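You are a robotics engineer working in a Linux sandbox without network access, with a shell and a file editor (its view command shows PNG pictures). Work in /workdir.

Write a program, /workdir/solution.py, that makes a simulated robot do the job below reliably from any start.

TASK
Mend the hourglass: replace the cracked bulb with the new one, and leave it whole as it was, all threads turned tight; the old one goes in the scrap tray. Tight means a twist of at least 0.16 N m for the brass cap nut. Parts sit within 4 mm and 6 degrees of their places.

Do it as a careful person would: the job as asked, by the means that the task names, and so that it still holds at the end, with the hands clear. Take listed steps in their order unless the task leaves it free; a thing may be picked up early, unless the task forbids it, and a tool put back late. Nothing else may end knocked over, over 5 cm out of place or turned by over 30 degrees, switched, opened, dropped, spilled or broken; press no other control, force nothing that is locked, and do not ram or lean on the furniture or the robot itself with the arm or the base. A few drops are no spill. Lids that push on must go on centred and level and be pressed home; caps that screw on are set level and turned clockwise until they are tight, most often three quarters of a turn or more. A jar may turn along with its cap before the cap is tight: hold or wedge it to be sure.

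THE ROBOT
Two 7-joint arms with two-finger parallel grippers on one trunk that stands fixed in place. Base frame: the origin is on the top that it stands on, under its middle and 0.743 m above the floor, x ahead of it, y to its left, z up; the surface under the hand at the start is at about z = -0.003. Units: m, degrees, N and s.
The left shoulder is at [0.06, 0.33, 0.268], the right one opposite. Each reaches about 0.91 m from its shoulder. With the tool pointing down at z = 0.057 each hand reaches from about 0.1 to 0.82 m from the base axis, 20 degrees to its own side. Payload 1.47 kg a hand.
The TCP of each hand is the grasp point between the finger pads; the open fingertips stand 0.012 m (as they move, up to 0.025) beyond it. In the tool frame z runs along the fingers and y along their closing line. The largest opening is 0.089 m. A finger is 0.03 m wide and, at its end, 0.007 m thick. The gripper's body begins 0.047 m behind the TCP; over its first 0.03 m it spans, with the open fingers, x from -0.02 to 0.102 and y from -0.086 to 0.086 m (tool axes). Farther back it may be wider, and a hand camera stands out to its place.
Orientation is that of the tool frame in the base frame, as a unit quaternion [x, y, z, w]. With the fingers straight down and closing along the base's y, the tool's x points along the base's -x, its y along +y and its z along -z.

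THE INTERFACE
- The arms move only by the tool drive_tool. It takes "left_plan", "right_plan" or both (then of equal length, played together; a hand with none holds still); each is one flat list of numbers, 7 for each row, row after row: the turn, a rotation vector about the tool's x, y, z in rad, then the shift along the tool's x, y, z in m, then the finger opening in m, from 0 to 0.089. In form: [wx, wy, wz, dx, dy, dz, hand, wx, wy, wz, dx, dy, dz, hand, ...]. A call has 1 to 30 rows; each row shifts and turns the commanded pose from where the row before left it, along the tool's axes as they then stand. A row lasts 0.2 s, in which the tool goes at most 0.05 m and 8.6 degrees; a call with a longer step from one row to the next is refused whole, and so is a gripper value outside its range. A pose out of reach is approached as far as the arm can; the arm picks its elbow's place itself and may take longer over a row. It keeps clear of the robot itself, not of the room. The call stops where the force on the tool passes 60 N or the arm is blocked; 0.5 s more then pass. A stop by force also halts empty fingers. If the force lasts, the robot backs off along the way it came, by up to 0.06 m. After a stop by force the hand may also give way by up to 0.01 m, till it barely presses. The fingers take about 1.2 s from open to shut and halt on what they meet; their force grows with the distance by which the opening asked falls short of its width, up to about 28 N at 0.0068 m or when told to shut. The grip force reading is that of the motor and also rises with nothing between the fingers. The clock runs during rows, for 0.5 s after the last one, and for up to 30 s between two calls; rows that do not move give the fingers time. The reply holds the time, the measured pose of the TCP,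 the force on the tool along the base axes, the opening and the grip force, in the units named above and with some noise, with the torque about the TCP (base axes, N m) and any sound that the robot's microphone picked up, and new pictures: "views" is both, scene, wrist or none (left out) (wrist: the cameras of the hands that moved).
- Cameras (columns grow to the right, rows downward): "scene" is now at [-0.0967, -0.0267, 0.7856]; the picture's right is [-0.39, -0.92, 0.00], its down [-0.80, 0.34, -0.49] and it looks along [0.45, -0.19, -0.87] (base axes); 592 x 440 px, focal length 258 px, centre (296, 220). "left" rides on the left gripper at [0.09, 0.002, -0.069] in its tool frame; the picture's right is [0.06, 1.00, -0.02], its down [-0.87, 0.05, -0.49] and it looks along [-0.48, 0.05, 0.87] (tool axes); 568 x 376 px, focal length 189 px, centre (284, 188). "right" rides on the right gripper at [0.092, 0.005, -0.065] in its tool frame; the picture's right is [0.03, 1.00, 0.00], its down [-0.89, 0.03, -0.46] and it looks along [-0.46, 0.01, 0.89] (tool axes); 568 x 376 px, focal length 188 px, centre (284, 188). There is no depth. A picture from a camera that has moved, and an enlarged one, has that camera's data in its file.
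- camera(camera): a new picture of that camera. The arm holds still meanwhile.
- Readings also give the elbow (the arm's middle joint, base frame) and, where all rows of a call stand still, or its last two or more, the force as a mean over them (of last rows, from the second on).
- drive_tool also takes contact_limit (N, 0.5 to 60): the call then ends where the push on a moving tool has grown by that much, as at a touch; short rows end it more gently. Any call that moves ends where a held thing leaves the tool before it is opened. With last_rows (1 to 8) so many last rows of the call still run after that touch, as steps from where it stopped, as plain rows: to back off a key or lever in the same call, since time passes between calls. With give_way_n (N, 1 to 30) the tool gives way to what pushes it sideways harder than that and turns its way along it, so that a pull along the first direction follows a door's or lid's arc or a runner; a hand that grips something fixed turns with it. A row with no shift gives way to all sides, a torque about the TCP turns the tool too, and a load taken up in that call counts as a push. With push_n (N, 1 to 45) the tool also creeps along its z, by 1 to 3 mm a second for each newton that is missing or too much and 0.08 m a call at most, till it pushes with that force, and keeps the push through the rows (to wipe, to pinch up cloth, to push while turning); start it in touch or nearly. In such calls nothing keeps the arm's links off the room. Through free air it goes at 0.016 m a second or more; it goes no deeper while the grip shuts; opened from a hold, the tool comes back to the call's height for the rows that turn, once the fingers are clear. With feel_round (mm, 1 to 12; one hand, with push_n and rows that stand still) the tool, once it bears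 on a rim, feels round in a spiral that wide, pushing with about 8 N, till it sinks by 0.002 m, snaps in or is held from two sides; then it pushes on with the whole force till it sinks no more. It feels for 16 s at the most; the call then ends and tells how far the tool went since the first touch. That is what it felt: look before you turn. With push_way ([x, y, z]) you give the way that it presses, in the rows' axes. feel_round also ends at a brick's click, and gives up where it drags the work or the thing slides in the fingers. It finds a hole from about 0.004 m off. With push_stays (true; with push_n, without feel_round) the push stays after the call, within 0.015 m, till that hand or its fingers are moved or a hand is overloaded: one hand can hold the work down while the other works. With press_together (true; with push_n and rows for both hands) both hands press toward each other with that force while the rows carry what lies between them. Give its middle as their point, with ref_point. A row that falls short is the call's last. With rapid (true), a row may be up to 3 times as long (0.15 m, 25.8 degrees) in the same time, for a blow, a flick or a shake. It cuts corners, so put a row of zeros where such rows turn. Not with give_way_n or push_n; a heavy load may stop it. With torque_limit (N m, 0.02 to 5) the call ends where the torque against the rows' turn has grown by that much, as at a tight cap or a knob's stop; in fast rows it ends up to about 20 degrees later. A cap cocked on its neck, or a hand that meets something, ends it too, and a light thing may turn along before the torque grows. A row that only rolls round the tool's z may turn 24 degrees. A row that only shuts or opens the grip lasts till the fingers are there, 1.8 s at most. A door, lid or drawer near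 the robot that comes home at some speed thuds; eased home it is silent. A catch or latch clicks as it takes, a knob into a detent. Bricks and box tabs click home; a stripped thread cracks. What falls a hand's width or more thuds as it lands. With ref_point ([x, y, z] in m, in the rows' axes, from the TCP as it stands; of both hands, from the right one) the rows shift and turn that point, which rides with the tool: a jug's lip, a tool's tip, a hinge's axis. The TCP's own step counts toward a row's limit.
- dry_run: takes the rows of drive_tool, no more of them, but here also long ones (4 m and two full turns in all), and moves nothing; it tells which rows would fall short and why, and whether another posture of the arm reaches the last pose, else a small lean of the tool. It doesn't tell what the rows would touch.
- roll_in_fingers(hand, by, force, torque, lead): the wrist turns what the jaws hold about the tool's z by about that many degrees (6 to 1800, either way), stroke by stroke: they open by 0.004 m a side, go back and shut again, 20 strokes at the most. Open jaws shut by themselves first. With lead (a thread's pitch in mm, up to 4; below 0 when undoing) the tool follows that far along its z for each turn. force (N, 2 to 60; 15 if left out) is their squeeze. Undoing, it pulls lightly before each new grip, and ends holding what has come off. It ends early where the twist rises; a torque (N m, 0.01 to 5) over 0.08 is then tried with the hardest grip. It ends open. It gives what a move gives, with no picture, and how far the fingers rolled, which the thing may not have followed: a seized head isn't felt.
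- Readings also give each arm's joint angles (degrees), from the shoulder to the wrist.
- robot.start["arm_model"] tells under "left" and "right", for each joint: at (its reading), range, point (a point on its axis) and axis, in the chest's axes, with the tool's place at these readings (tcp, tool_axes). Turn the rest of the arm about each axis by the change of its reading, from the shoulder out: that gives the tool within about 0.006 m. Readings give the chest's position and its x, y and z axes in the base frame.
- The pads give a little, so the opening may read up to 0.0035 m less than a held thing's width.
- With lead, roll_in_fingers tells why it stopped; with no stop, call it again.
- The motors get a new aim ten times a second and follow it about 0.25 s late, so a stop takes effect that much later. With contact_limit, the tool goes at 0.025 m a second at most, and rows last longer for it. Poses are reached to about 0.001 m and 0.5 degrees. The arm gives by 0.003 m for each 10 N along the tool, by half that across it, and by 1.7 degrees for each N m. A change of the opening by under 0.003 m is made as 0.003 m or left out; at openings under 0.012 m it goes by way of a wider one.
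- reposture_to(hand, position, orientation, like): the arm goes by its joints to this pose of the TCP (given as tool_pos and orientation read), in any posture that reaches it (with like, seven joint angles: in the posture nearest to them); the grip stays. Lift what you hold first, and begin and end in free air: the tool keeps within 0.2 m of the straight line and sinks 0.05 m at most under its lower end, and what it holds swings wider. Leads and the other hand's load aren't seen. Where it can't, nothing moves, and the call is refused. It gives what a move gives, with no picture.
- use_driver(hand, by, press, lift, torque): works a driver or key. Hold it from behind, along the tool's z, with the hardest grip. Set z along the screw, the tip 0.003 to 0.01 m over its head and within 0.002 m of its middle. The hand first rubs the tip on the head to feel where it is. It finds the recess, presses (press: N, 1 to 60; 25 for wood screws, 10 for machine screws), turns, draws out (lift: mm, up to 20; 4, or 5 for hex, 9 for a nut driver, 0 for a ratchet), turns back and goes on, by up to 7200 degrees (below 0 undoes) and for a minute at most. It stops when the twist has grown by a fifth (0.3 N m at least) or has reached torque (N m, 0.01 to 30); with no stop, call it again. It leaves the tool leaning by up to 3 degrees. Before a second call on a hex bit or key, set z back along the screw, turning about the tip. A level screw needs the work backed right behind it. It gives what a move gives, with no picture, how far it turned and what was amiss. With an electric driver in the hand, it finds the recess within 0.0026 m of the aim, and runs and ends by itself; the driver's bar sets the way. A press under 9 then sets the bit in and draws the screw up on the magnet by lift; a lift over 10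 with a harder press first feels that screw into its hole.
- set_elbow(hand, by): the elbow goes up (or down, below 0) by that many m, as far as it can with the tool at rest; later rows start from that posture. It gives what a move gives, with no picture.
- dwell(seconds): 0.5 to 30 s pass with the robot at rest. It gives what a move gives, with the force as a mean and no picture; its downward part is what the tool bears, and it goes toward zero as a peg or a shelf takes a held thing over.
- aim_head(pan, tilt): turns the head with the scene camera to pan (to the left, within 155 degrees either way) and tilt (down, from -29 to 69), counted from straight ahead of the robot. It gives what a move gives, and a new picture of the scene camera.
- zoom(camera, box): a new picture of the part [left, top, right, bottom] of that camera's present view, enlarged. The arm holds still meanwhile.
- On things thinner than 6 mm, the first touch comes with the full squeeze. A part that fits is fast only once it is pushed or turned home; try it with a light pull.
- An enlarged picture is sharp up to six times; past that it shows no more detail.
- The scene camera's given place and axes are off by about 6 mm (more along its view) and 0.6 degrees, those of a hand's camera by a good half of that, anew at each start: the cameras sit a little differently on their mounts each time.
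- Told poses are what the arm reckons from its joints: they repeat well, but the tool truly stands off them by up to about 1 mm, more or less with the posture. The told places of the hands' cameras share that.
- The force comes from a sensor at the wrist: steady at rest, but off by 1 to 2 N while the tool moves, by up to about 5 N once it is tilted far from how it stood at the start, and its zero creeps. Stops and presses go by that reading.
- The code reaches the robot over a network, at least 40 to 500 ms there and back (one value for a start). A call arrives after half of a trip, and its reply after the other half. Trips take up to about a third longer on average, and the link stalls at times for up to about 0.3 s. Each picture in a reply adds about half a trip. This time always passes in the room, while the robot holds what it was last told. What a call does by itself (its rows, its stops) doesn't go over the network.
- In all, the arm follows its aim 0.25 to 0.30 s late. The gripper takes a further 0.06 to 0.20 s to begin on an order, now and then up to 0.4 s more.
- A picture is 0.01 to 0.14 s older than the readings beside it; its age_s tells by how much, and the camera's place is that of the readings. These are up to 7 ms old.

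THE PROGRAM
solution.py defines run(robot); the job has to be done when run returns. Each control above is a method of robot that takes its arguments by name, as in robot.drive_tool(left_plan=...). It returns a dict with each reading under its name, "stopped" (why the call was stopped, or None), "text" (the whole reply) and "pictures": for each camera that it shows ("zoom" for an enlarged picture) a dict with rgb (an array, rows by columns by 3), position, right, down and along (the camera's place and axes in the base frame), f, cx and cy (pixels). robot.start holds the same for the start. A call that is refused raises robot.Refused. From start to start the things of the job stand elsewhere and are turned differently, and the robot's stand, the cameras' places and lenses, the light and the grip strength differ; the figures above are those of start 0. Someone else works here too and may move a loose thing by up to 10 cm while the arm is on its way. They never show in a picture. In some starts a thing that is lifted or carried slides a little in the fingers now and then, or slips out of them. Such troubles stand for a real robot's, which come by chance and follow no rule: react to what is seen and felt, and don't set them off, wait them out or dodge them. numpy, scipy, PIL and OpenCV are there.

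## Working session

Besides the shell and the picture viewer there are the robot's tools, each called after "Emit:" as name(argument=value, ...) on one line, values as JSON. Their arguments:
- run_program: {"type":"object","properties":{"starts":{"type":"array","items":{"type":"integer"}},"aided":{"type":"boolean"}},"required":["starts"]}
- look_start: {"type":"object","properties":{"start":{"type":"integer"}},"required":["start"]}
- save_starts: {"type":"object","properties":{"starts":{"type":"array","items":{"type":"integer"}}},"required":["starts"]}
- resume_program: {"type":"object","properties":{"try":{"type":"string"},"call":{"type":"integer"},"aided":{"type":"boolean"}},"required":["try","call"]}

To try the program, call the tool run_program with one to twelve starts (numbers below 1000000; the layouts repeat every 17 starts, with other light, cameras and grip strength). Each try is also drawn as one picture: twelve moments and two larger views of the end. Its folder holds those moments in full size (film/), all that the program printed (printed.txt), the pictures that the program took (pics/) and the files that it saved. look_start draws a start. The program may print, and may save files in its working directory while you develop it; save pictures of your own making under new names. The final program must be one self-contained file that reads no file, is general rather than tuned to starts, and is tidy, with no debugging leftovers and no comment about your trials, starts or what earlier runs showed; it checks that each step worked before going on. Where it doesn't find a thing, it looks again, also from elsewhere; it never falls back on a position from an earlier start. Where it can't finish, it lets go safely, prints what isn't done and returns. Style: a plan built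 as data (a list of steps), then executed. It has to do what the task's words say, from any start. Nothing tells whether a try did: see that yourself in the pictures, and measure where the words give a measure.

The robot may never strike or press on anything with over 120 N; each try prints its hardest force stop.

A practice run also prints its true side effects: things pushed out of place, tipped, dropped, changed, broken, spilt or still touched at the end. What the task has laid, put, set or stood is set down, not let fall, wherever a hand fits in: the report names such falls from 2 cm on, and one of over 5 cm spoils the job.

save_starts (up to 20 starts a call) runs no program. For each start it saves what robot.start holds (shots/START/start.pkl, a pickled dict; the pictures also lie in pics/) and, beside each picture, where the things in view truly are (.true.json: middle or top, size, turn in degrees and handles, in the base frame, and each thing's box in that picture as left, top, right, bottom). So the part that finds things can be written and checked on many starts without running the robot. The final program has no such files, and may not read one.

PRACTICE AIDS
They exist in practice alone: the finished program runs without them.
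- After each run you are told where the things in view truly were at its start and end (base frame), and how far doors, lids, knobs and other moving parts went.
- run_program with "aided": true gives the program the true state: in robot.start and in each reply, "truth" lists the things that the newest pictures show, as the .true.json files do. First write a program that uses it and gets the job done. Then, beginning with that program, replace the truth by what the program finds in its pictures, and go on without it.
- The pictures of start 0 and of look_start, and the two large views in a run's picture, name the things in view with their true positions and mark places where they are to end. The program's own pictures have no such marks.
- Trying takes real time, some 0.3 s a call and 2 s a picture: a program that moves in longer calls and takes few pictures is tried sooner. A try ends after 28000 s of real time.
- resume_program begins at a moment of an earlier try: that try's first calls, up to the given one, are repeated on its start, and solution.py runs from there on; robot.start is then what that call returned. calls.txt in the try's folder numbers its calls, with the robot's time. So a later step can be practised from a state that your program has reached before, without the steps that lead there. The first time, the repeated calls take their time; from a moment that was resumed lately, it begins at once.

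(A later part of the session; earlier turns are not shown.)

```bash
cd /workdir && ls && wc -l dev/*.py && cat dev/x2.py
```

```text
build.py
cal.pkl
cal.py
dev
ed.py
fp.py
l2.sh
lay.py
lg.py
lib.py
lv.sh
mock.py
mont.py
pics
runs
sh.sh
shots
solution.py
start0
sv.py
t1.py
t10.py
t2.py
t3.py
t4.py
t5.py
t6.py
t7.py
t8.py
t9.py
v
vis.py
    86 dev/arm1.py
    54 dev/base0.py
   126 dev/explore9.py
    97 dev/p1_geometry.py
    86 dev/p2_shapes.py
   199 dev/p3_vision.py
   136 dev/p4_things.py
   331 dev/p5_arm.py
   296 dev/p6_bench.py
   467 dev/p7_steps.py
    24 dev/shp.py
   100 dev/tail.py
    32 dev/x1.py
    33 dev/x2.py
  2067 total
_rng = np.random.default_rng(); _play = Arm.play; Arm.carry, Bench.lower = _carry, _lower
def _dplay(self, rows, **o):
    t = self.load
    if t and 'travel' in [f.name for f in traceback.extract_stack()]:
        k = int(_rng.integers(0, max(len(rows) - 3, 1))); self.opening = min(t.span + 0.012, 0.088); self.load = None; t.dropped = True
        _play(self, [np.append(r[:6], self.opening if i >= k else 0.0) for i, r in enumerate(rows[:k + 3])], **o)
        t.pose = self.tool.carrying(self.held); raise KeyError
    return _play(self, rows, **o)
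Arm.play = _dplay
_taken = []
def shoot(bench, t):
    arm = bench.worker; arm.rise(0.29); bench.straighten(); arm.opening = 0.088; vs = []; tr = {}
    for point, twist in bench.lookouts(at_height(t.pose.origin, 0.3)):
        bench.go(point, twist); vs.append(arm.view()); tr.update({(x['name'], tuple(x.get('centre', ()))): x for x in _S['truth']})
    _S['truth'] = list(tr.values()); _keep('wide ' + t.name, vs, t.outline, t.pose)
    with open('drop%d.pkl' % _S['n'], 'wb') as f: _P(f).dump((_S['n'], bench))
    name = {'top plate': 'walnut top plate'}.get(t.name, 'brass cap nut' if 'nut' in t.name else t.name)
    c = [x for x in _S['truth'] if x['name'] == name and not ('nut' in name and any(np.linalg.norm(o.pose.origin - x['centre']) < 0.022 for o in bench.nuts if o is not t))]
    if not c: return print('DROP', t.name, 'unseen')
    x = c[0]; _log('DROP', t.name, 'from', t.pose.origin, 'to', x['centre'], 'tilt', x['tilt'], 'd %.3f' % apart(x['centre'], t.pose.origin), 'stand %.3f' % apart(x['centre'], bench.stand.pose.origin))
    t.pose = Pose(at_height(x['centre'], x['foot_top_z'][0]), np.eye(3), t.pose.scale); t.dropped = False
    t.bulk = drum(max(x['size'][:2]) / 2 if x['tilt'] < 10 else max(x['size']) / 2, x['foot_top_z'][1] - x['foot_top_z'][0])
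    with suppress(Trouble):
        vs = bench.views_from(at_height(t.top, bench.skyline(t) + LOOK_HEIGHT), 2, np.array([x['centre']]), 0.012 + max(x['size']) / 2)
        _keep('close ' + t.name, vs, t.outline, t.pose)
def dropper(action):
    def f(bench, t):
        try: action(bench, t)
        except KeyError:
            with suppress(Trouble): shoot(bench, t)
    return f
for _i in range(4, 11): _ALL[_i] = Step(_ALL[_i].words, dropper(_ALL[_i].action), _ALL[_i].thing, needed=False)
ATTEMPTS = 2
```

```bash
cd /workdir && cat dev/p1_geometry.py dev/p2_shapes.py dev/p3_vision.py dev/p4_things.py
```

```text
"""Mend the hourglass: take it apart, swap the cracked bulb for the new one and rebuild it.

One arm does the work and finds each part with its hand camera by fitting the part's outline;
the other arm holds the stand down while the nuts are tightened. Lengths are in metres and angles
in degrees. The plan is the list PLAN at the end of the file.
"""
from contextlib import suppress
from dataclasses import dataclass
from functools import cached_property
from itertools import product

import cv2
import numpy as np
from scipy.spatial.transform import Rotation

MM = 0.001
UP = np.array([0.0, 0.0, 1.0])


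class Trouble(Exception):
    """A step did not work out."""


# ---------------------------------------------------------------- geometry

def wrap(angle, period=360.0):
    return (angle + period / 2) % period - period / 2


def heading(vector):
    return np.degrees(np.arctan2(vector[..., 1], vector[..., 0]))


def toward(angle):
    """Level unit vector(s) with the given heading(s)."""
    a = np.radians(angle)
    return np.stack([np.cos(a), np.sin(a), np.zeros_like(a)], -1)


def apart(a, b):
    """Distance as seen from above."""
    return np.linalg.norm(np.asarray(a)[..., :2] - np.asarray(b)[..., :2], axis=-1)


def at_height(point, z):
    return np.array([point[0], point[1], z])


def turned(rotvec):
    return Rotation.from_rotvec(np.radians(rotvec)).as_matrix()


def turn_of(matrix):
    return np.degrees(Rotation.from_matrix(matrix).as_rotvec())


def downward(yaw):
    """Tool axes with the fingers down and the camera's side toward the heading yaw."""
    return turned(yaw * UP) @ np.diag([1.0, -1.0, -1.0])


def grid(low, high, step, z):
    xs, ys = (np.arange(low[i], high[i] + step / 2, step) for i in (0, 1))
    return np.stack(np.meshgrid(xs, ys, [z], indexing='ij'), -1).reshape(-1, 3)


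@dataclass
class Pose:
    """Where a thing is: the middle of its foot, its axes and its size against the nominal one."""
    origin: np.ndarray
    axes: np.ndarray
    scale: float = 1.0

    @property
    def yaw(self):
        return heading(self.axes[:, 0])

    @property
    def tilt(self):
        return float(np.degrees(np.arccos(np.clip(self.axes[2, 2], -1, 1))))

    def point(self, local):
        return self.origin + self.scale * np.asarray(local) @ self.axes.T

    def shifted(self, local):
        return Pose(self.point(local), self.axes, self.scale)

    def carrying(self, local):
        return Pose(self.point(local.origin), self.axes @ local.axes, local.scale)

    def seen_from(self, frame):
        return Pose((self.origin - frame.origin) @ frame.axes, frame.axes.T @ self.axes, self.scale)

    def upright(self, height):
        return Pose(at_height(self.origin, height), turned(self.yaw * UP), self.scale)


# ---------------------------------------------------------------- shapes
# An outline is an array of edge bits. A bit is seen as an edge where one of its two faces is
# turned to the camera and the other away; a crease is also seen where both are turned to it.

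POINT, TANGENT, FACE_A, FACE_B, CREASE = slice(0, 3), slice(3, 6), slice(6, 9), slice(9, 12), 12


def lathe(profile, count, creases=(), sides=()):
    """Outline of a round thing from its (radius, height) profile in mm, foot first.

    Each inner corner of the profile makes a ring of bits. Each number in sides is a place along
    the profile (1.5 is halfway from corner 1 to corner 2) that gets bits for the flanks.
    """
    profile = np.array(profile, float) * MM
    angles = np.arange(count) * 360 / count
    out, around = toward(angles), toward(angles + 90)
    slants = np.diff(profile, axis=0)
    slants /= np.linalg.norm(slants, axis=1, keepdims=True)

    def facing(i, shift=0.0):
        return slants[i, 1] * toward(angles + shift) - slants[i, 0] * UP

    bits = [np.column_stack([r * out + z * UP, around, facing(i - 1), facing(i),
                             np.full(count, i in creases)])
            for i, (r, z) in enumerate(profile[1:-1], 1)]
    for side in sides:
        i = int(side)
        r, z = profile[i] + side % 1 * (profile[i + 1] - profile[i])
        bits.append(np.column_stack([r * out + z * UP, slants[i, 0] * out + slants[i, 1] * UP,
                                     facing(i, -180 / count), facing(i, 180 / count), np.zeros(count)]))
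    return np.vstack(bits)


def wires(corners, count):
    """Outline of the straight edges through the corners (mm), seen from any side."""
    corners = np.array(corners, float) * MM
    shares = np.linspace(0.1, 0.9, count)
    return np.array([[*(a + share * (b - a)), *(b - a) / np.linalg.norm(b - a), *UP, *-UP, 1]
                     for a, b in zip(corners, corners[1:]) for share in shares])


def oblong(length, width, height, count):
    signs = [(1, 1), (-1, 1), (-1, -1), (1, -1), (1, 1)]
    return wires([(x * length / 2, y * width / 2, height) for x, y in signs], count)


def copies(outline, places):
    return np.vstack([outline + np.pad(place, (0, 10)) for place in np.atleast_2d(places)])


POSTS = 0.052 * toward(np.array([0.0, 120.0, 240.0]))
STAND_RADIUS = 0.068
BASE_TOP, SOCKET_FLOOR, PLATE_SEAT, STUD_TOP = 0.027, 0.021, 0.159, 0.1775
PLATE_HEIGHT, KNOB_TOP, COLLAR_SEAT = 0.012, 0.032, 0.1265

NUT = lathe([(0, 0), (9.8, 0), (9.8, 10.3), (6, 14.5), (3, 16), (0, 16.5)], 40, creases=[2], sides=[1.3, 1.7])
COLLAR = lathe([(9, 0), (18, 0), (18, 11), (8.7, 11), (8.7, 0)], 40, creases=[2, 3])
PLUG = lathe([(0, 126.5), (8, 126.5), (8, 132.5), (6.8, 134.3), (0, 134.3)], 30, creases=[3])
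GLASS = lathe([(0, 0), (15, 0), (23.6, 9), (26.2, 19), (25.5, 31), (20, 45), (4, 65), (20, 86), (25.5, 100),
               (26.2, 111), (23.6, 119.6), (15, 126.5)], 30, sides=[2.5, 3.5, 8.5])
SAND = lathe([(24.4, 20), (24.4, 33), (0, 33)], 30, creases=[1])
RIM = lathe([(0, 0), (68, 0), (68, 10), (66.3, 12), (0, 12)], 72, creases=[2, 3])
KNOB = lathe([(8, 18), (12, 22), (12, 29), (9.5, 32), (0, 32)], 24)
HOLE = lathe([(9, 12), (4.9, 12), (3.6, 11), (3.6, 0)], 20, creases=[1, 2])
BASE = lathe([(0, 0), (68, 0), (68, 25), (66, 27)], 60, creases=[2])
SOCKET = lathe([(30, 26.5), (17.5, 26.5), (17.5, 21)], 30, creases=[1])
STUD = lathe([(3, 171), (3, 175.5), (1.85, 177.4), (0, 177.4)], 16, creases=[2], sides=[0.5])
LEDGE = lathe([(4, 155), (6.9, 157), (6.9, 159), (0, 159)], 24, creases=[2])
PILLAR = lathe([(5.3, 40), (5.3, 140)], 16, sides=[0.1, 0.2, 0.3, 0.7, 0.8, 0.9])


def fingertip(opening):
    """How far the fingertips stand beyond the TCP."""
    return float(np.interp(opening, [0.03, 0.04, 0.055, 0.07, 0.089], [0.0246, 0.024, 0.022, 0.0187, 0.0123]))


def finger_blocks(opening):
    """Corners of boxes, in the tool's frame, that enclose the fingers."""
    tip, inner = fingertip(opening), opening / 2
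    spans = [((-0.017, 0.017), (inner - 0.001, inner + 0.009), (tip - 0.04, tip + 0.001)),
             ((-0.012, 0.012), (inner + 0.002, inner + 0.017), (tip - 0.05, tip - 0.008)),
             ((-0.017, 0.017), (inner + 0.000, inner + 0.032), (tip - 0.085, tip - 0.042))]
    return [np.array([(x, side * y, z) for x in xs for y in ys for z in zs])
            for xs, ys, zs in spans for side in (-1, 1)]


# ---------------------------------------------------------------- vision

class View:
    """A picture with its camera. A hand camera's view also knows its tool and mounting error."""

    def __init__(self, picture, tool=None, opening=0.0, mount_error=np.zeros(6)):
        self.rgb = np.asarray(picture['rgb'])
        self.tone = np.log(self.rgb.astype(np.float32) + 25)
        self.focal = picture['f']
        self.centre = np.array([picture['cx'], picture['cy']]) - 0.5
        self.told_origin = np.array(picture['position'], float)
        told = np.column_stack([picture['right'], picture['down'], picture['along']])
        self.told_axes = turned(turn_of(told))
        self.tool = tool
        self.correct(mount_error)
        self.clear = np.zeros(self.rgb.shape[:2], np.uint8)
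        self.clear[2:-2, 2:-2] = 1
        if tool is not None:
            for block in finger_blocks(opening):
                self.hide(tool.point(block))
        self.tensors = {}

    def correct(self, error):
        """Apply a mounting error: a shift along the tool's axes, a turn about the camera's."""
        self.error = np.array(error)
        self.origin = self.told_origin + (self.tool.axes @ self.error[:3] if self.tool else 0)
        self.axes = self.told_axes @ turned(self.error[3:])

    def hide(self, corners):
        """Leave out what lies behind the convex body with these corners."""
        pixels = np.clip(self.project(corners), -20000, 20000).astype(np.int32)
        cv2.fillConvexPoly(self.clear, cv2.convexHull(pixels), 0)

    def project(self, points):
        local = (points - self.origin) @ self.axes
        return self.centre + self.focal * local[..., :2] / np.maximum(local[..., 2:], 1e-4)

    def pixel_size(self, point):
        return max((point - self.origin) @ self.axes[:, 2], 0.02) / self.focal

    def read(self, image, pixels):
        """Values of an image at the pixels, and which of the pixels are in clear view."""
        rows = np.clip(pixels[..., 1] + 0.5, 0, image.shape[0] - 1).astype(np.intp)
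        columns = np.clip(pixels[..., 0] + 0.5, 0, image.shape[1] - 1).astype(np.intp)
        return image[rows, columns], self.clear[rows, columns] > 0

    @cached_property
    def tint(self):
        """How much cooler, rosier and lighter than the table's wood each pixel is."""
        red, green, blue = np.log(cv2.medianBlur(self.rgb, 5) + 4.0).transpose(2, 0, 1)
        tint = np.dstack([blue - red, (red + blue) / 2 - green, (red + green + blue) / 3])
        wood, clear = self.read(tint, self.project(grid((0.15, -0.3), (0.42, 0.5), 0.01, 0.0)))
        return tint - np.median(wood[clear] if clear.any() else wood, axis=0)

    def shows(self, colour, points):
        """Which of the points have a tint within these bounds, and which are in clear view."""
        tint, clear = self.read(self.tint, self.project(points))
        return ((tint > colour[0]) & (tint < colour[1])).all(-1) & clear, clear

    def tensor(self, blur):
        """Products (xx, xy, yy) of the colour gradient, in units of the picture's grain."""
        blur = float(np.clip(round(blur * 2) / 2, 1.0, 5.0))
        if blur not in self.tensors:
            smooth = cv2.GaussianBlur(self.tone, (0, 0), blur)
            gx, gy = (cv2.Scharr(smooth, -1, 1 - i, i) * (blur / 32) for i in (0, 1))
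            products = np.dstack([(gx * gx).sum(2), (gx * gy).sum(2), (gy * gy).sum(2)])
            grain = np.percentile(products[..., 0] + products[..., 2], 35)
            self.tensors[blur] = products / (6 * grain + 0.02 ** 2)
        return self.tensors[blur]


def edge_power(tensor, normals):
    """Squared gradient across an edge with these normals, and how like that edge it is (0 to 1)."""
    nx, ny = normals[..., 0], normals[..., 1]
    across = np.maximum(tensor[..., 0] * nx * nx + 2 * tensor[..., 1] * nx * ny
                        + tensor[..., 2] * ny * ny, 0)
    along = np.maximum(tensor[..., 0] + tensor[..., 2] - across, 0)
    return across, across / (across + 10 * along + 1)


def trace(view, outline, pose, shifts=0.0):
    """Pixels and picture normals of an outline's bits, and which of them make an edge there."""
    points = pose.point(outline[:, POINT]) + shifts
    sight = view.origin - points
    first, second = (np.einsum('...ij,ij->...i', sight, outline[:, face] @ pose.axes.T) > 0
                     for face in (FACE_A, FACE_B))
    pixels = view.project(points)
    along = view.project(points + 1e-4 * outline[:, TANGENT] @ pose.axes.T) - pixels
    along /= np.linalg.norm(along, axis=-1, keepdims=True) + 1e-12
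    shown = (first != second) | (first & (outline[:, CREASE] > 0))
    return pixels, along[..., ::-1] * [1, -1], shown


def edge_scores(views, outline, pose, origins, step):
    """For each origin, the share of the outline that the views show as edges."""
    found, seen, wanted = np.zeros((3, len(origins)))
    for view in views:
        tensor = view.tensor(0.5 * step / view.pixel_size(origins.mean(0) + outline[:, 2].mean() * UP))
        for part in np.array_split(np.arange(len(origins)), len(origins) * len(outline) // 200000 + 1):
            pixels, normals, shown = trace(view, outline, pose, (origins[part] - pose.origin)[:, None])
            values, clear = view.read(tensor, pixels)
            found[part] += (edge_power(values, normals)[1] * (shown & clear)).sum(1)
            seen[part] += (shown & clear).sum(1)
            wanted[part] += shown.sum(1)
    return found / np.maximum(seen, 0.5 * wanted + 1e-9)


def colour_shares(views, colour, points):
    """For each row of points, the share of them that the views show in that colour."""
    matching, clear = np.sum([view.shows(colour, points) for view in views], axis=(0, -1))
    return matching / np.maximum(clear, 0.5 * len(views) * points.shape[-2])


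def around(point, reach, step):
    return grid(point[:2] - reach, point[:2] + reach, step, point[2])


def search(views, outline, pose, origins, step, turns=(0.0,), sizes=(1.0,), colours=()):
    """The pose, at one of the origins, in which an outline matches best, and how well.

    Colours are pairs of a colour and the points of the thing that should show it.
    """
    best, best_score = pose, 0.0
    for turn, size in product(turns, sizes):
        trial = Pose(pose.origin, turned(turn * UP) @ pose.axes, size * pose.scale)
        shares = np.ones(len(origins))
        for colour, points in colours:
            shares *= colour_shares(views, colour, trial.point(points) + (origins - pose.origin)[:, None])
        if not shares.any():
            continue
        likely = np.flatnonzero(shares > 0.3 * shares.max())
        scores = shares[likely] * edge_scores(views, outline, trial, origins[likely], step)
        if scores.max() > best_score:
            best, best_score = Pose(origins[likely[scores.argmax()]], trial.axes, trial.scale), scores.max()
    return best, best_score


def nearest_edges(view, outline, pose, spread):
    """The shown bits of an outline, each with the picture's edge near it, its normal and a weight."""
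    pixels, normals, shown = trace(view, outline, pose)
    shown &= view.read(view.clear, pixels)[1]
    pixels, normals = pixels[shown], normals[shown]
    if not shown.any():
        return outline[shown, POINT], pixels, normals, np.zeros(0)
    offsets = np.arange(-np.ceil(2.5 * spread) - 1, np.ceil(2.5 * spread) + 1.5)
    lines = (pixels[:, None] + offsets[:, None] * normals[:, None]).astype(np.float32)
    tensor = cv2.remap(view.tensor(max(1.0, spread / 4)), lines[..., 0], lines[..., 1], cv2.INTER_LINEAR)
    across, likeness = edge_power(tensor, normals[:, None])
    before, here, after = np.sqrt([across[:, :-2], across[:, 1:-1], across[:, 2:]])
    likeness = likeness[:, 1:-1] * ((here > before) & (here >= after))
    merit = likeness * here ** 0.3 * np.exp(-0.5 * (offsets[1:-1] / spread) ** 2)
    pick = np.arange(len(pixels)), merit.argmax(1)
    bend = np.minimum(before[pick] - 2 * here[pick] + after[pick], -1e-6)
    offset = offsets[1:-1][pick[1]] + np.clip(0.5 * (before[pick] - after[pick]) / bend, -0.5, 0.5)
    return outline[shown, POINT], pixels + offset[:, None] * normals, normals, likeness[pick]


def fit(views, outline, pose, xy=3 * MM, z=0.0, tilt=0.0, yaw=0.0, scale=0.0, mount=(0.0,) * 6,
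        spread=1.2 * MM):
    """Pull an outline onto the edges in the views. Each keyword says how uncertain that is.

    Gives the pose and the share of the outline that lies on edges. With a mount uncertainty the
    views' common mounting error is fitted too.
    """
    freedom = np.array([xy, xy, z, tilt, tilt, yaw, scale, *mount])
    free = np.flatnonzero(freedom)
    first_error = views[0].error

    def posed(steps):
        change = np.zeros(len(freedom))
        change[free] = steps * freedom[free]
        if any(mount):
            for view in views:
                view.correct(first_error + change[7:])
        return Pose(pose.origin + change[:3], turned(change[3:6]) @ pose.axes, pose.scale + change[6])

    def misses(steps):
        trial = posed(steps)
        return np.concatenate([((view.project(trial.point(bits)) - edges) * normals).sum(1) / width
                               for view, width, (bits, edges, normals, _) in zip(views, widths, matches)])

    sizes = np.array([view.pixel_size(pose.point(outline[:, POINT].mean(0))) for view in views])
    steps = np.zeros(len(free))
    for tolerance in np.geomspace(spread, 0.35 * MM, 8):
        widths = np.maximum(tolerance / sizes, 1.0)
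        matches = [nearest_edges(view, outline, posed(steps), w) for view, w in zip(views, widths)]
        quality = np.concatenate([match[3] for match in matches])
        miss = misses(steps)
        slopes = np.column_stack([(misses(steps + 0.01 * e) - miss) / 0.01 for e in np.eye(len(free))])
        for _ in range(4):
            weights = quality / (1 + miss ** 2) ** 2
            move = -np.linalg.solve(slopes.T * weights @ slopes + np.eye(len(free)),
                                    slopes.T @ (weights * miss) + steps)
            steps, miss = steps + move, miss + slopes @ move
    result = posed(steps)
    wanted = sum(trace(view, outline, result)[2].sum() for view in views)
    return result, float((quality * (np.abs(miss) < 1.5)).sum() / max(len(miss), 0.5 * wanted, 1))


# ---------------------------------------------------------------- things
# The room that a thing takes up is a set of upright cylinders: x, y, radius, bottom, top.
# A colour is a pair of bounds on the tint (see View.tint).

WOOD = (-0.15, -0.06, -0.9), (0.16, 0.06, 0.6)
WHITE = (0.2, -0.1, 0.1), (1.0, 0.35, 1.5)
STEEL = (0.4, -0.1, -0.8), (1.3, 0.35, 0.35)
GREEN = (0.25, -0.5, -1.6), (1.5, 0.1, 0.0)
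TEAL = (0.7, -0.7, -1.3), (2.0, 0.0, 0.0)
PINK = (0.08, 0.04, -0.3), (0.8, 0.5, 0.7)
CORK = (-0.8, -0.25, -0.4), (-0.1, 0.25, 0.4)

WORK_AREA = (0.08, -0.6), (0.5, 0.65)
BACK_AREA = (0.44, -0.8), (0.74, 0.8)
MAST = np.array([(0.0, 0.0, 0.03, 0.0, 1.0), (0.0, 0.0, 0.06, -0.02, 0.05)])


def placed(bulk, origins, yaws):
    """A set of cylinders, stood at each of the origins with that heading."""
    yaws = np.asarray(yaws, float)[..., None]
    centres = np.asarray(origins)[..., None, :] + bulk[:, :1] * toward(yaws) + bulk[:, 1:2] * toward(yaws + 90)
    return np.concatenate([centres[..., :2], bulk[:, 2:] + centres[..., 2:] * [0, 1, 1]], -1)


def drum(radius, top, bottom=0.0, at=(0.0, 0.0)):
    return np.array([(at[0], at[1], radius, bottom, top)])


def ball(point, radius):
    return drum(radius, point[2] + radius, point[2] - radius, point)


def gap(bodies, obstacles):
    """For each set of cylinders, the smallest gap to the obstacles."""
    a, b = bodies[..., None, :], obstacles
    level = apart(a, b) - a[..., 2] - b[:, 2]
    return np.maximum(level, np.maximum(a[..., 3] - b[:, 4], b[:, 3] - a[..., 4])).min((-1, -2))


def ring(radius, height, count=8):
    return radius * toward(np.arange(count) * 360 / count) + height * UP


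@dataclass(eq=False)
class Thing:
    name: str
    outline: np.ndarray                # what is looked for from afar
    bulk: np.ndarray
    detail: np.ndarray = None          # what is fitted from close by
    turns: tuple = (0,)                # headings to try when looking for it
    sizes: tuple = (1.0,)              # sizes to try, till its size is known
    colours: tuple = ()                # pairs of a colour and the points that show it
    area: tuple = WORK_AREA            # where it may be
    step: float = 3 * MM               # spacing of the places to try
    sure: float = 0.15                 # the least match that counts as found
    width: float = 0.0                 # what the fingers close on
    grip: float = 0.0                  # height of the fingertips over its foot when they hold it
    seat: np.ndarray = None            # its place in the stand
    mounted: bool = False
    dropped: bool = False
    rise: float = 0.0                  # how far a nut is screwed up from its seat
    pose: Pose = None

    @property
    def body(self):
        return placed(self.bulk * self.pose.scale, self.pose.origin, self.pose.yaw)

    @property
    def top(self):
        return self.pose.point(self.bulk[:, 4].max() * UP)

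    @property
    def span(self):
        return self.width * self.pose.scale

    @property
    def grasp(self):
        """Where the TCP is when the fingers hold it."""
        return self.pose.point(self.grip * UP) + fingertip(self.span) * UP


def make_leaflet():
    face = [(0, -205, 259), (-94, -205, 0), (-94, 205, 0), (0, 205, 259), (0, -205, 259)]
    paper = np.array([(0.094 * (up - 1), y, 0.259 * up)
                      for up in (0.1, 0.35, 0.6, 0.85) for y in np.linspace(-0.18, 0.18, 6)])
    bulk = [drum(0.028, top, at=(x, y)) for y in np.linspace(-0.19, 0.19, 11)
            for x, top in ((-0.072, 0.12), (-0.035, 0.21), (0.0, 0.265), (0.06, 0.16))]
    return Thing('leaflet', wires(face, 14), np.vstack(bulk), turns=range(-32, 33, 4), sizes=(0.95, 1, 1.05, 1.1),
                 colours=[(WHITE, paper)], area=BACK_AREA, step=0.012, sure=0.25)


def make_plant():
    pot = lathe([(0, 0), (40, 0), (48, 90), (0, 90)], 24, creases=[2], sides=[1.3, 1.7])
    return Thing('plant', pot, drum(0.125, 0.3), colours=[(TEAL, np.vstack([ring(0.025, 0.02), ring(0.03, 0.06)]))],
                 area=BACK_AREA, step=0.012, sure=0.06)


def make_tray():
    bulk = np.vstack([drum(0.078, 0.035, at=(x, 0)) for x in (-0.04, 0.04)])
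    return Thing('scrap tray', oblong(178, 114, 32, 8), bulk, turns=range(0, 180, 8), sizes=(0.95, 1.05),
                 colours=[(STEEL, grid((-0.06, -0.03), (0.06, 0.03), 0.06, 0.025))], step=0.012, sure=0.25)


def make_cork_rest():
    return Thing('cork rest', oblong(80, 80, 16, 6), drum(0.055, 0.018), turns=range(0, 90, 10), sizes=(0.95, 1.05),
                 colours=[(CORK, ring(0.03, 0.016)), (WOOD, ring(0.075, 0.0))], step=0.006, sure=0.12)


def make_stand():
    return Thing('stand', np.vstack([BASE, copies(RIM, PLATE_SEAT * UP)]), drum(STAND_RADIUS, STUD_TOP),
                 sizes=(0.94, 1, 1.06), colours=[(GREEN, ring(0.055, 0.02, 12)), (WOOD, ring(0.1, 0.0))],
                 step=0.006, sure=0.06)


def make_bulb(name, mounted):
    return Thing(name, np.vstack([GLASS, PLUG, SAND]), drum(0.027, 0.135), PLUG, sizes=(0.96, 1.04),
                 colours=[(PINK, ring(0.014, 0.02, 6)), (WOOD, ring(0.06, 0.0))], step=0.006, sure=0.07,
                 width=0.051, grip=0.097, seat=SOCKET_FLOOR * UP, mounted=mounted)


def make_collar():
    return Thing('cork collar', COLLAR, drum(0.018, 0.011), COLLAR, width=0.036, grip=0.0025,
                 seat=(SOCKET_FLOOR + COLLAR_SEAT) * UP, mounted=True)


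def make_plate():
    return Thing('top plate', np.vstack([RIM, KNOB]), drum(STAND_RADIUS, KNOB_TOP),
                 np.vstack([RIM, KNOB, copies(HOLE, POSTS)]), width=0.024, grip=PLATE_HEIGHT + 0.003,
                 seat=PLATE_SEAT * UP, mounted=True)


def make_nut(name, post):
    return Thing(name, NUT, drum(0.01, 0.0165), NUT, width=0.0196, grip=0.002,
                 seat=post + (PLATE_SEAT + PLATE_HEIGHT) * UP, mounted=True)
```

```bash
cd /workdir && cat dev/p5_arm.py
```

```text
# ---------------------------------------------------------------- arms
# A hand that points down is placed by its TCP and its twist: the heading of its camera's side,
# counted from the line that runs from the shoulder through the TCP.

ROW_SHIFT, ROW_TURN, ROW_ROLL, ROWS_IN_A_CALL = 0.04, 8.0, 23.9, 30
TWISTS = np.arange(-152.0, 153.0, 8.0)
CLEARANCE = 0.015
CEILING = 0.43
LOOKOUT = np.array([0.0, -31.0, 0.0, 113.0, 0.0, 98.0, 0.0])


class Link:
    """The robot, with its latest readings."""

    def __init__(self, robot):
        self.robot = robot
        self.readings = dict(robot.start)

    def call(self, control, **arguments):
        plain = {name: np.asarray(value).tolist() for name, value in arguments.items()}
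        try:
            reply = getattr(self.robot, control)(**plain)
        except self.robot.Refused as refusal:
            raise Trouble(f'the robot refused {control} ({refusal})') from refusal
        self.readings.update(reply)
        return reply

    def scene_view(self):
        return View(self.call('aim_head', pan=0, tilt=62)['pictures']['scene'])


class Chain:
    """The joints and links of an arm."""

    def __init__(self, model, chest):
        self.rest = np.array(model['at'])
        self.low, self.high = np.transpose(model['range']) + [[8], [-8]]
        self.pivots = np.array(model['point']) + chest
        self.spindles = np.array(model['axis']) / np.linalg.norm(model['axis'], axis=1, keepdims=True)
        self.tool = Pose(np.array(model['tcp']) + chest, turned(turn_of(np.transpose(model['tool_axes']))))

    def forward(self, joints):
        """The tool's pose, and a point on each joint's axis and its direction."""
        link, pivots, spindles = Pose(np.zeros(3), np.eye(3)), [], []
        turns = turned(self.spindles * (joints - self.rest)[:, None])
        for pivot, spindle, turn in zip(self.pivots, self.spindles, turns):
            pivots.append(link.point(pivot))
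            spindles.append(link.axes @ spindle)
            link = link.carrying(Pose(pivot - turn @ pivot, turn))
        return link.carrying(self.tool), np.array(pivots), np.array(spindles)

    def solve(self, goal, joints):
        """Joint angles near the given ones that bring the tool to a pose, or None."""
        for _ in range(60):
            tool, pivots, spindles = self.forward(joints)
            miss = np.concatenate([goal.origin - tool.origin, 0.2 * np.radians(turn_of(goal.axes @ tool.axes.T))])
            if np.linalg.norm(miss) < MM:
                return joints
            slopes = np.hstack([np.cross(spindles, tool.origin - pivots), 0.2 * spindles])
            move = np.degrees(slopes @ np.linalg.solve(slopes.T @ slopes + 1e-3 * np.eye(6), miss))
            joints = np.clip(joints + move * min(1, 20 / np.abs(move).max()), self.low, self.high)
        return None

    def body(self, joints):
        """The room that the arm takes up, from its foot to its fingers."""
        tool, (_, shoulder, upper, elbow, wrist, _, flange), spindles = self.forward(joints)
        bulge = shoulder + 0.06 * spindles[1]
        hand = [((0, 0, 0), 0.022), ((0, 0, -0.06), 0.04), ((0.08, 0, -0.08), 0.035), ((0, 0, -0.13), 0.05)]
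        return np.vstack([drum(0.068, shoulder[2] + 0.05, -0.02, shoulder), drum(0.1, 0.02, -0.02, shoulder),
                          *(ball(point, 0.055) for point in np.linspace(bulge, upper, 4)), ball(elbow, 0.09),
                          *(ball(point, 0.07) for point in np.linspace(elbow, wrist, 5)[1:]), ball(flange, 0.05),
                          *(ball(tool.point(point), radius) for point, radius in hand)])


class Arm:
    def __init__(self, link, side):
        self.link, self.side = link, side
        self.chain = Chain(link.readings['arm_model'][side], link.readings['chest position'])
        self.shoulder = self.chain.pivots[1]
        self.aim = self.tool           # the commanded pose, from which the next rows start
        self.opening = 0.088
        self.mount_error = np.zeros(6)
        self.first_view = self.view()
        self.rest = LOOKOUT            # its posture while the other arm works
        self.load = None               # the thing in the fingers
        self.held = None               # its pose in the tool's frame

    # ---- where it is

    def reading(self, name):
        return np.array(self.link.readings[f'{self.side}_{name}'], float)

    @property
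    def position(self):
        return self.reading('tool_pos')

    @property
    def tool(self):
        return Pose(self.position, Rotation.from_quat(self.reading('orientation')).as_matrix())

    @property
    def twist(self):
        return self.twist_for(self.position, self.tool.yaw)

    @property
    def body(self):
        return self.chain.body(self.reading('joint angles'))

    def azimuth(self, point):
        return heading(point - self.shoulder)

    def twist_for(self, point, yaw):
        return wrap(yaw - self.azimuth(point))

    def pose_for(self, point, twist):
        return Pose(point, downward(self.azimuth(point) + twist))

    def reach(self, height):
        """How far from the shoulder the TCP gets at this height, pointing down."""
        return 0.076 + np.sqrt(0.63 ** 2 - (height + 0.247 - self.shoulder[2]) ** 2)

    def hand_bulk(self):
        """The room that the hand and its load take up when it points down, counted from the TCP."""
        half = (self.load.width if self.load else self.opening) / 2
        pairs = [(half + 0.003, 0.016, 0.02, -0.025), (half + 0.014, 0.022, 0.05, 0.012), (0.035, 0.032, 0.11, 0.047)]
        bulk = [drum(radius, top, bottom, (0, side * y)) for y, radius, top, bottom in pairs for side in (-1, 1)]
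        bulk += [drum(0.046, 0.3, 0.06), drum(0.036, 0.115, 0.047, (0.078, 0))]
        if self.load:
            bulk.append(placed(self.load.bulk * self.held.scale, -self.held.origin[2] * UP, 0))
        return np.vstack(bulk)

    def room(self, points, twists, obstacles):
        """The gap between the hand and the obstacles at these places and twists."""
        return gap(placed(self.hand_bulk(), points, self.azimuth(points) + twists), obstacles)

    # ---- seeing

    def view(self, points=None, margin=0.0):
        """A picture from the hand's camera, enlarged around the points if there are any."""
        if points is None:
            picture = self.link.call('camera', camera=self.side)['pictures'][self.side]
        else:
            camera = self.first_view
            camera.correct(self.mount_error)
            points = camera.tool.point((points - self.position) @ self.tool.axes)
            size = np.array(camera.clear.shape[::-1])
            pixels = np.clip(camera.project(points), 0, size)
            span = np.ptp(pixels, axis=0) + 2.4 * margin / camera.pixel_size(points.mean(0))
            half = size / 2 * np.clip((span / size).max(), 1 / 6, 1)
            middle = np.clip((pixels.min(0) + pixels.max(0)) / 2, half, size - half)
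            box = np.round([*middle - half, *middle + half]).astype(int)
            picture = self.link.call('zoom', camera=self.side, box=box)['pictures']['zoom']
        return View(picture, self.tool, float(self.reading('width')), self.mount_error)

    # ---- moving

    def row(self, turn=(0, 0, 0), shift=(0, 0, 0)):
        return np.round([*np.radians(turn), *shift, self.opening], 7)

    def rows_through(self, poses):
        steps = [pose.seen_from(before) for before, pose in zip([self.aim, *poses], poses)]
        return [self.row(turn_of(step.axes), step.origin) for step in steps]

    def play(self, rows, **options):
        """Run the rows; gives why the robot stopped short, or None."""
        for first in range(0, len(rows), ROWS_IN_A_CALL):
            part = rows[first:first + ROWS_IN_A_CALL]
            stopped = self.link.call('drive_tool', **{f'{self.side}_plan': np.ravel(part)}, **options)['stopped']
            for row in part:
                self.aim = self.tool if stopped else self.aim.carrying(Pose(row[3:6], turned(np.degrees(row[:3]))))
            self.track_load()
            if stopped:
                return stopped
        return None

    def move(self, poses):
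        """Go through the poses, in free air."""
        for _ in range(2):
            stopped = self.play(self.rows_through(poses))
            miss = poses[-1].seen_from(self.tool)
            distance, angle = np.linalg.norm(miss.origin), np.linalg.norm(turn_of(miss.axes))
            if distance > 2 * MM or angle > 0.8:
                self.aim = self.tool
            if stopped or distance > 0.03 or angle > 10:
                break
            if distance < 6 * MM:
                return
            poses = self.line(poses[-1])
        raise Trouble(f'the {self.side} arm fell short ({stopped or "out of reach"})')

    def line(self, goal, step=ROW_SHIFT):
        """Poses on the straight way to a pose."""
        way = goal.seen_from(self.aim)
        turn = turn_of(way.axes)
        count = int(max(np.linalg.norm(way.origin) / step, np.linalg.norm(turn) / ROW_TURN)) + 1
        return [self.aim.carrying(Pose(share * way.origin, turned(share * turn)))
                for share in np.arange(1, count + 1) / count]

    def rise(self, height):
        if self.position[2] < height - 5 * MM:
            self.follow([(at_height(self.position, height), self.twist)])

    def settle(self, goal):
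        """Take out what is left between the tool and a pose close by."""
        for _ in range(3):
            if np.linalg.norm((goal.origin - self.position) * [1, 1, 0.6]) > 0.7 * MM:
                self.aim = Pose(0.3 * self.aim.origin + 0.7 * self.position, self.aim.axes)
                self.move(self.line(goal))

    def creep(self, height, limit, step):
        """Go straight up or down to a height, or till something is met; tells whether it was."""
        for attempt in range(5):
            start = self.position
            rows = self.rows_through(self.line(Pose(at_height(self.aim.origin, height), self.aim.axes), step))
            if not self.play(rows, contact_limit=limit):
                return False
            if attempt and abs(self.position[2] - start[2]) < 1.5 * MM:
                break
        return True

    def roll(self, by, rise=0.0, rate=ROW_ROLL):
        """Rows that raise the twist by an angle while the tool rises."""
        count = max(int(np.ceil(abs(by) / rate)), 1)
        return [self.row((0, 0, -by / count), (0, 0, -rise / count))] * count

    def course(self, stops):
        """Places and twists, one for each row, that swing about the shoulder through the stops."""
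        polar = [(self.azimuth(point), apart(point, self.shoulder), point[2], twist) for point, twist in stops]
        steps = polar[:1]
        for start, end in zip(np.array(polar), np.array(polar[1:])):
            swing, out, rise, twist = end - start
            length = np.linalg.norm([np.radians(swing) * max(start[1], end[1]), out, rise])
            count = int(np.ceil(max(length / ROW_SHIFT, abs(swing) / ROW_TURN, abs(twist) / 360)))
            rest = swing + twist - np.clip(swing + twist, -ROW_TURN * count, ROW_TURN * count)
            arrived = end - [0, 0, 0, rest]
            steps += [*np.linspace(start, arrived, count + 1)[1:],
                      *np.linspace(arrived, end, int(np.ceil(abs(rest) / ROW_ROLL)) + 1)[1:]]
        azimuths, radii, heights, twists = np.transpose(steps[1:] or steps)
        radii = np.minimum(radii, self.reach(heights))
        return at_height(self.shoulder, 0) + radii[:, None] * toward(azimuths) + heights[:, None] * UP, twists

    def follow(self, stops):
        start = self.aim.origin, self.twist_for(self.aim.origin, self.aim.yaw)
        self.move([self.pose_for(*step) for step in zip(*self.course([start, *stops]))])

    def travel(self, goal, twist, obstacles):
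        """Rise as far as needed to clear the obstacles, go across and come down to the goal."""
        start, first = self.aim.origin, self.twist_for(self.aim.origin, self.aim.yaw)
        ends = np.array([at_height(start, CEILING), at_height(goal, CEILING)])
        needed = min(CLEARANCE, self.room(ends, np.array([first, twist]), obstacles).min() - MM)
        lowest = max(min(start[2], CEILING), goal[2])
        middle = (start + goal) / 2
        turning_places = [None, start, goal, middle, middle + [0.1, 0, 0], self.shoulder + [0.38, 0, 0]]
        best, best_room = None, 0.0
        for height, via in product(np.arange(lowest, max(lowest, CEILING) + 0.01, 0.012), turning_places):
            detour = [] if via is None else [(via, first), (via, twist)]
            across = [(at_height(point, height), roll) for point, roll in [(start, first), *detour, (goal, twist)]]
            room = self.room(*self.course(across), obstacles).min()
            if room > best_room:
                best, best_room = across, room
            if best and best_room >= needed:
                break
        if not best:
            raise Trouble('there is no clear way for the hand')
        self.follow([*best, (goal, twist)])

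    def reposture(self, joints):
        tool = self.chain.forward(joints)[0]
        stopped = self.link.call('reposture_to', hand=self.side, position=tool.origin, like=joints,
                                 orientation=Rotation.from_matrix(tool.axes).as_quat())['stopped']
        self.aim = self.tool
        if stopped:
            raise Trouble(f'the {self.side} arm fell short ({stopped})')

    def straighten(self, obstacles):
        """Where the elbow has wandered off to one side, bring it back over the line to the hand."""
        sign = self.chain.spindles[0, 2]
        for _ in range(3):
            joints = self.reading('joint angles')
            if abs(joints[2]) < (55 if self.load else 25):
                return
            self.rise(0.25 + (self.held.origin[2] if self.load else fingertip(0.0)))
            upright = np.array([sign * self.azimuth(self.position), 0, 0, 120, 0, 60, -sign * self.twist])
            joints = self.chain.solve(self.aim, joints + min(1, 70 / abs(joints[2])) * (upright - joints))
            if joints is not None and self.room_on_way(joints, obstacles) > CLEARANCE:
                with suppress(Trouble):
                    self.reposture(joints)

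    def room_on_way(self, joints, obstacles):
        """The gap between the arm and the obstacles on its way to these joint angles."""
        way = np.linspace(self.reading('joint angles'), joints, 9)[1:]
        return gap(np.array([self.chain.body(step)[3:] for step in way]), obstacles).min()

    def can_follow(self, poses):
        reply = self.link.call('dry_run', **{f'{self.side}_plan': np.ravel(self.rows_through(poses))})
        return 'fall short' not in reply['text']

    # ---- holding

    def fingers(self, opening):
        """Rows that bring the fingers to an opening."""
        self.opening = opening
        return [self.row()] * 2

    def pinches(self, thing):
        return abs(self.reading('width') - thing.span) < 2.5 * MM + 0.04 * thing.width

    def close_on(self, thing):
        self.play(self.fingers(0.0))
        if not self.pinches(thing):
            raise Trouble(f'the fingers missed the {thing.name}')

    def carry(self, thing):
        self.load, self.held, thing.mounted = thing, thing.pose.seen_from(self.tool), False
        self.held.origin[1] = 0.0

    def track_load(self):
        thing = self.load
        if thing:
            thing.pose = self.tool.carrying(self.held)
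            if self.reading('width') < 0.6 * thing.width:
                self.load, thing.dropped = None, True
                raise Trouble(f'the {thing.name} slipped out of the fingers')

    def let_go(self):
        self.load = None
        if self.opening == 0.0:
            self.play(self.fingers(min(float(self.reading('width')) + 0.013, 0.088)))
```

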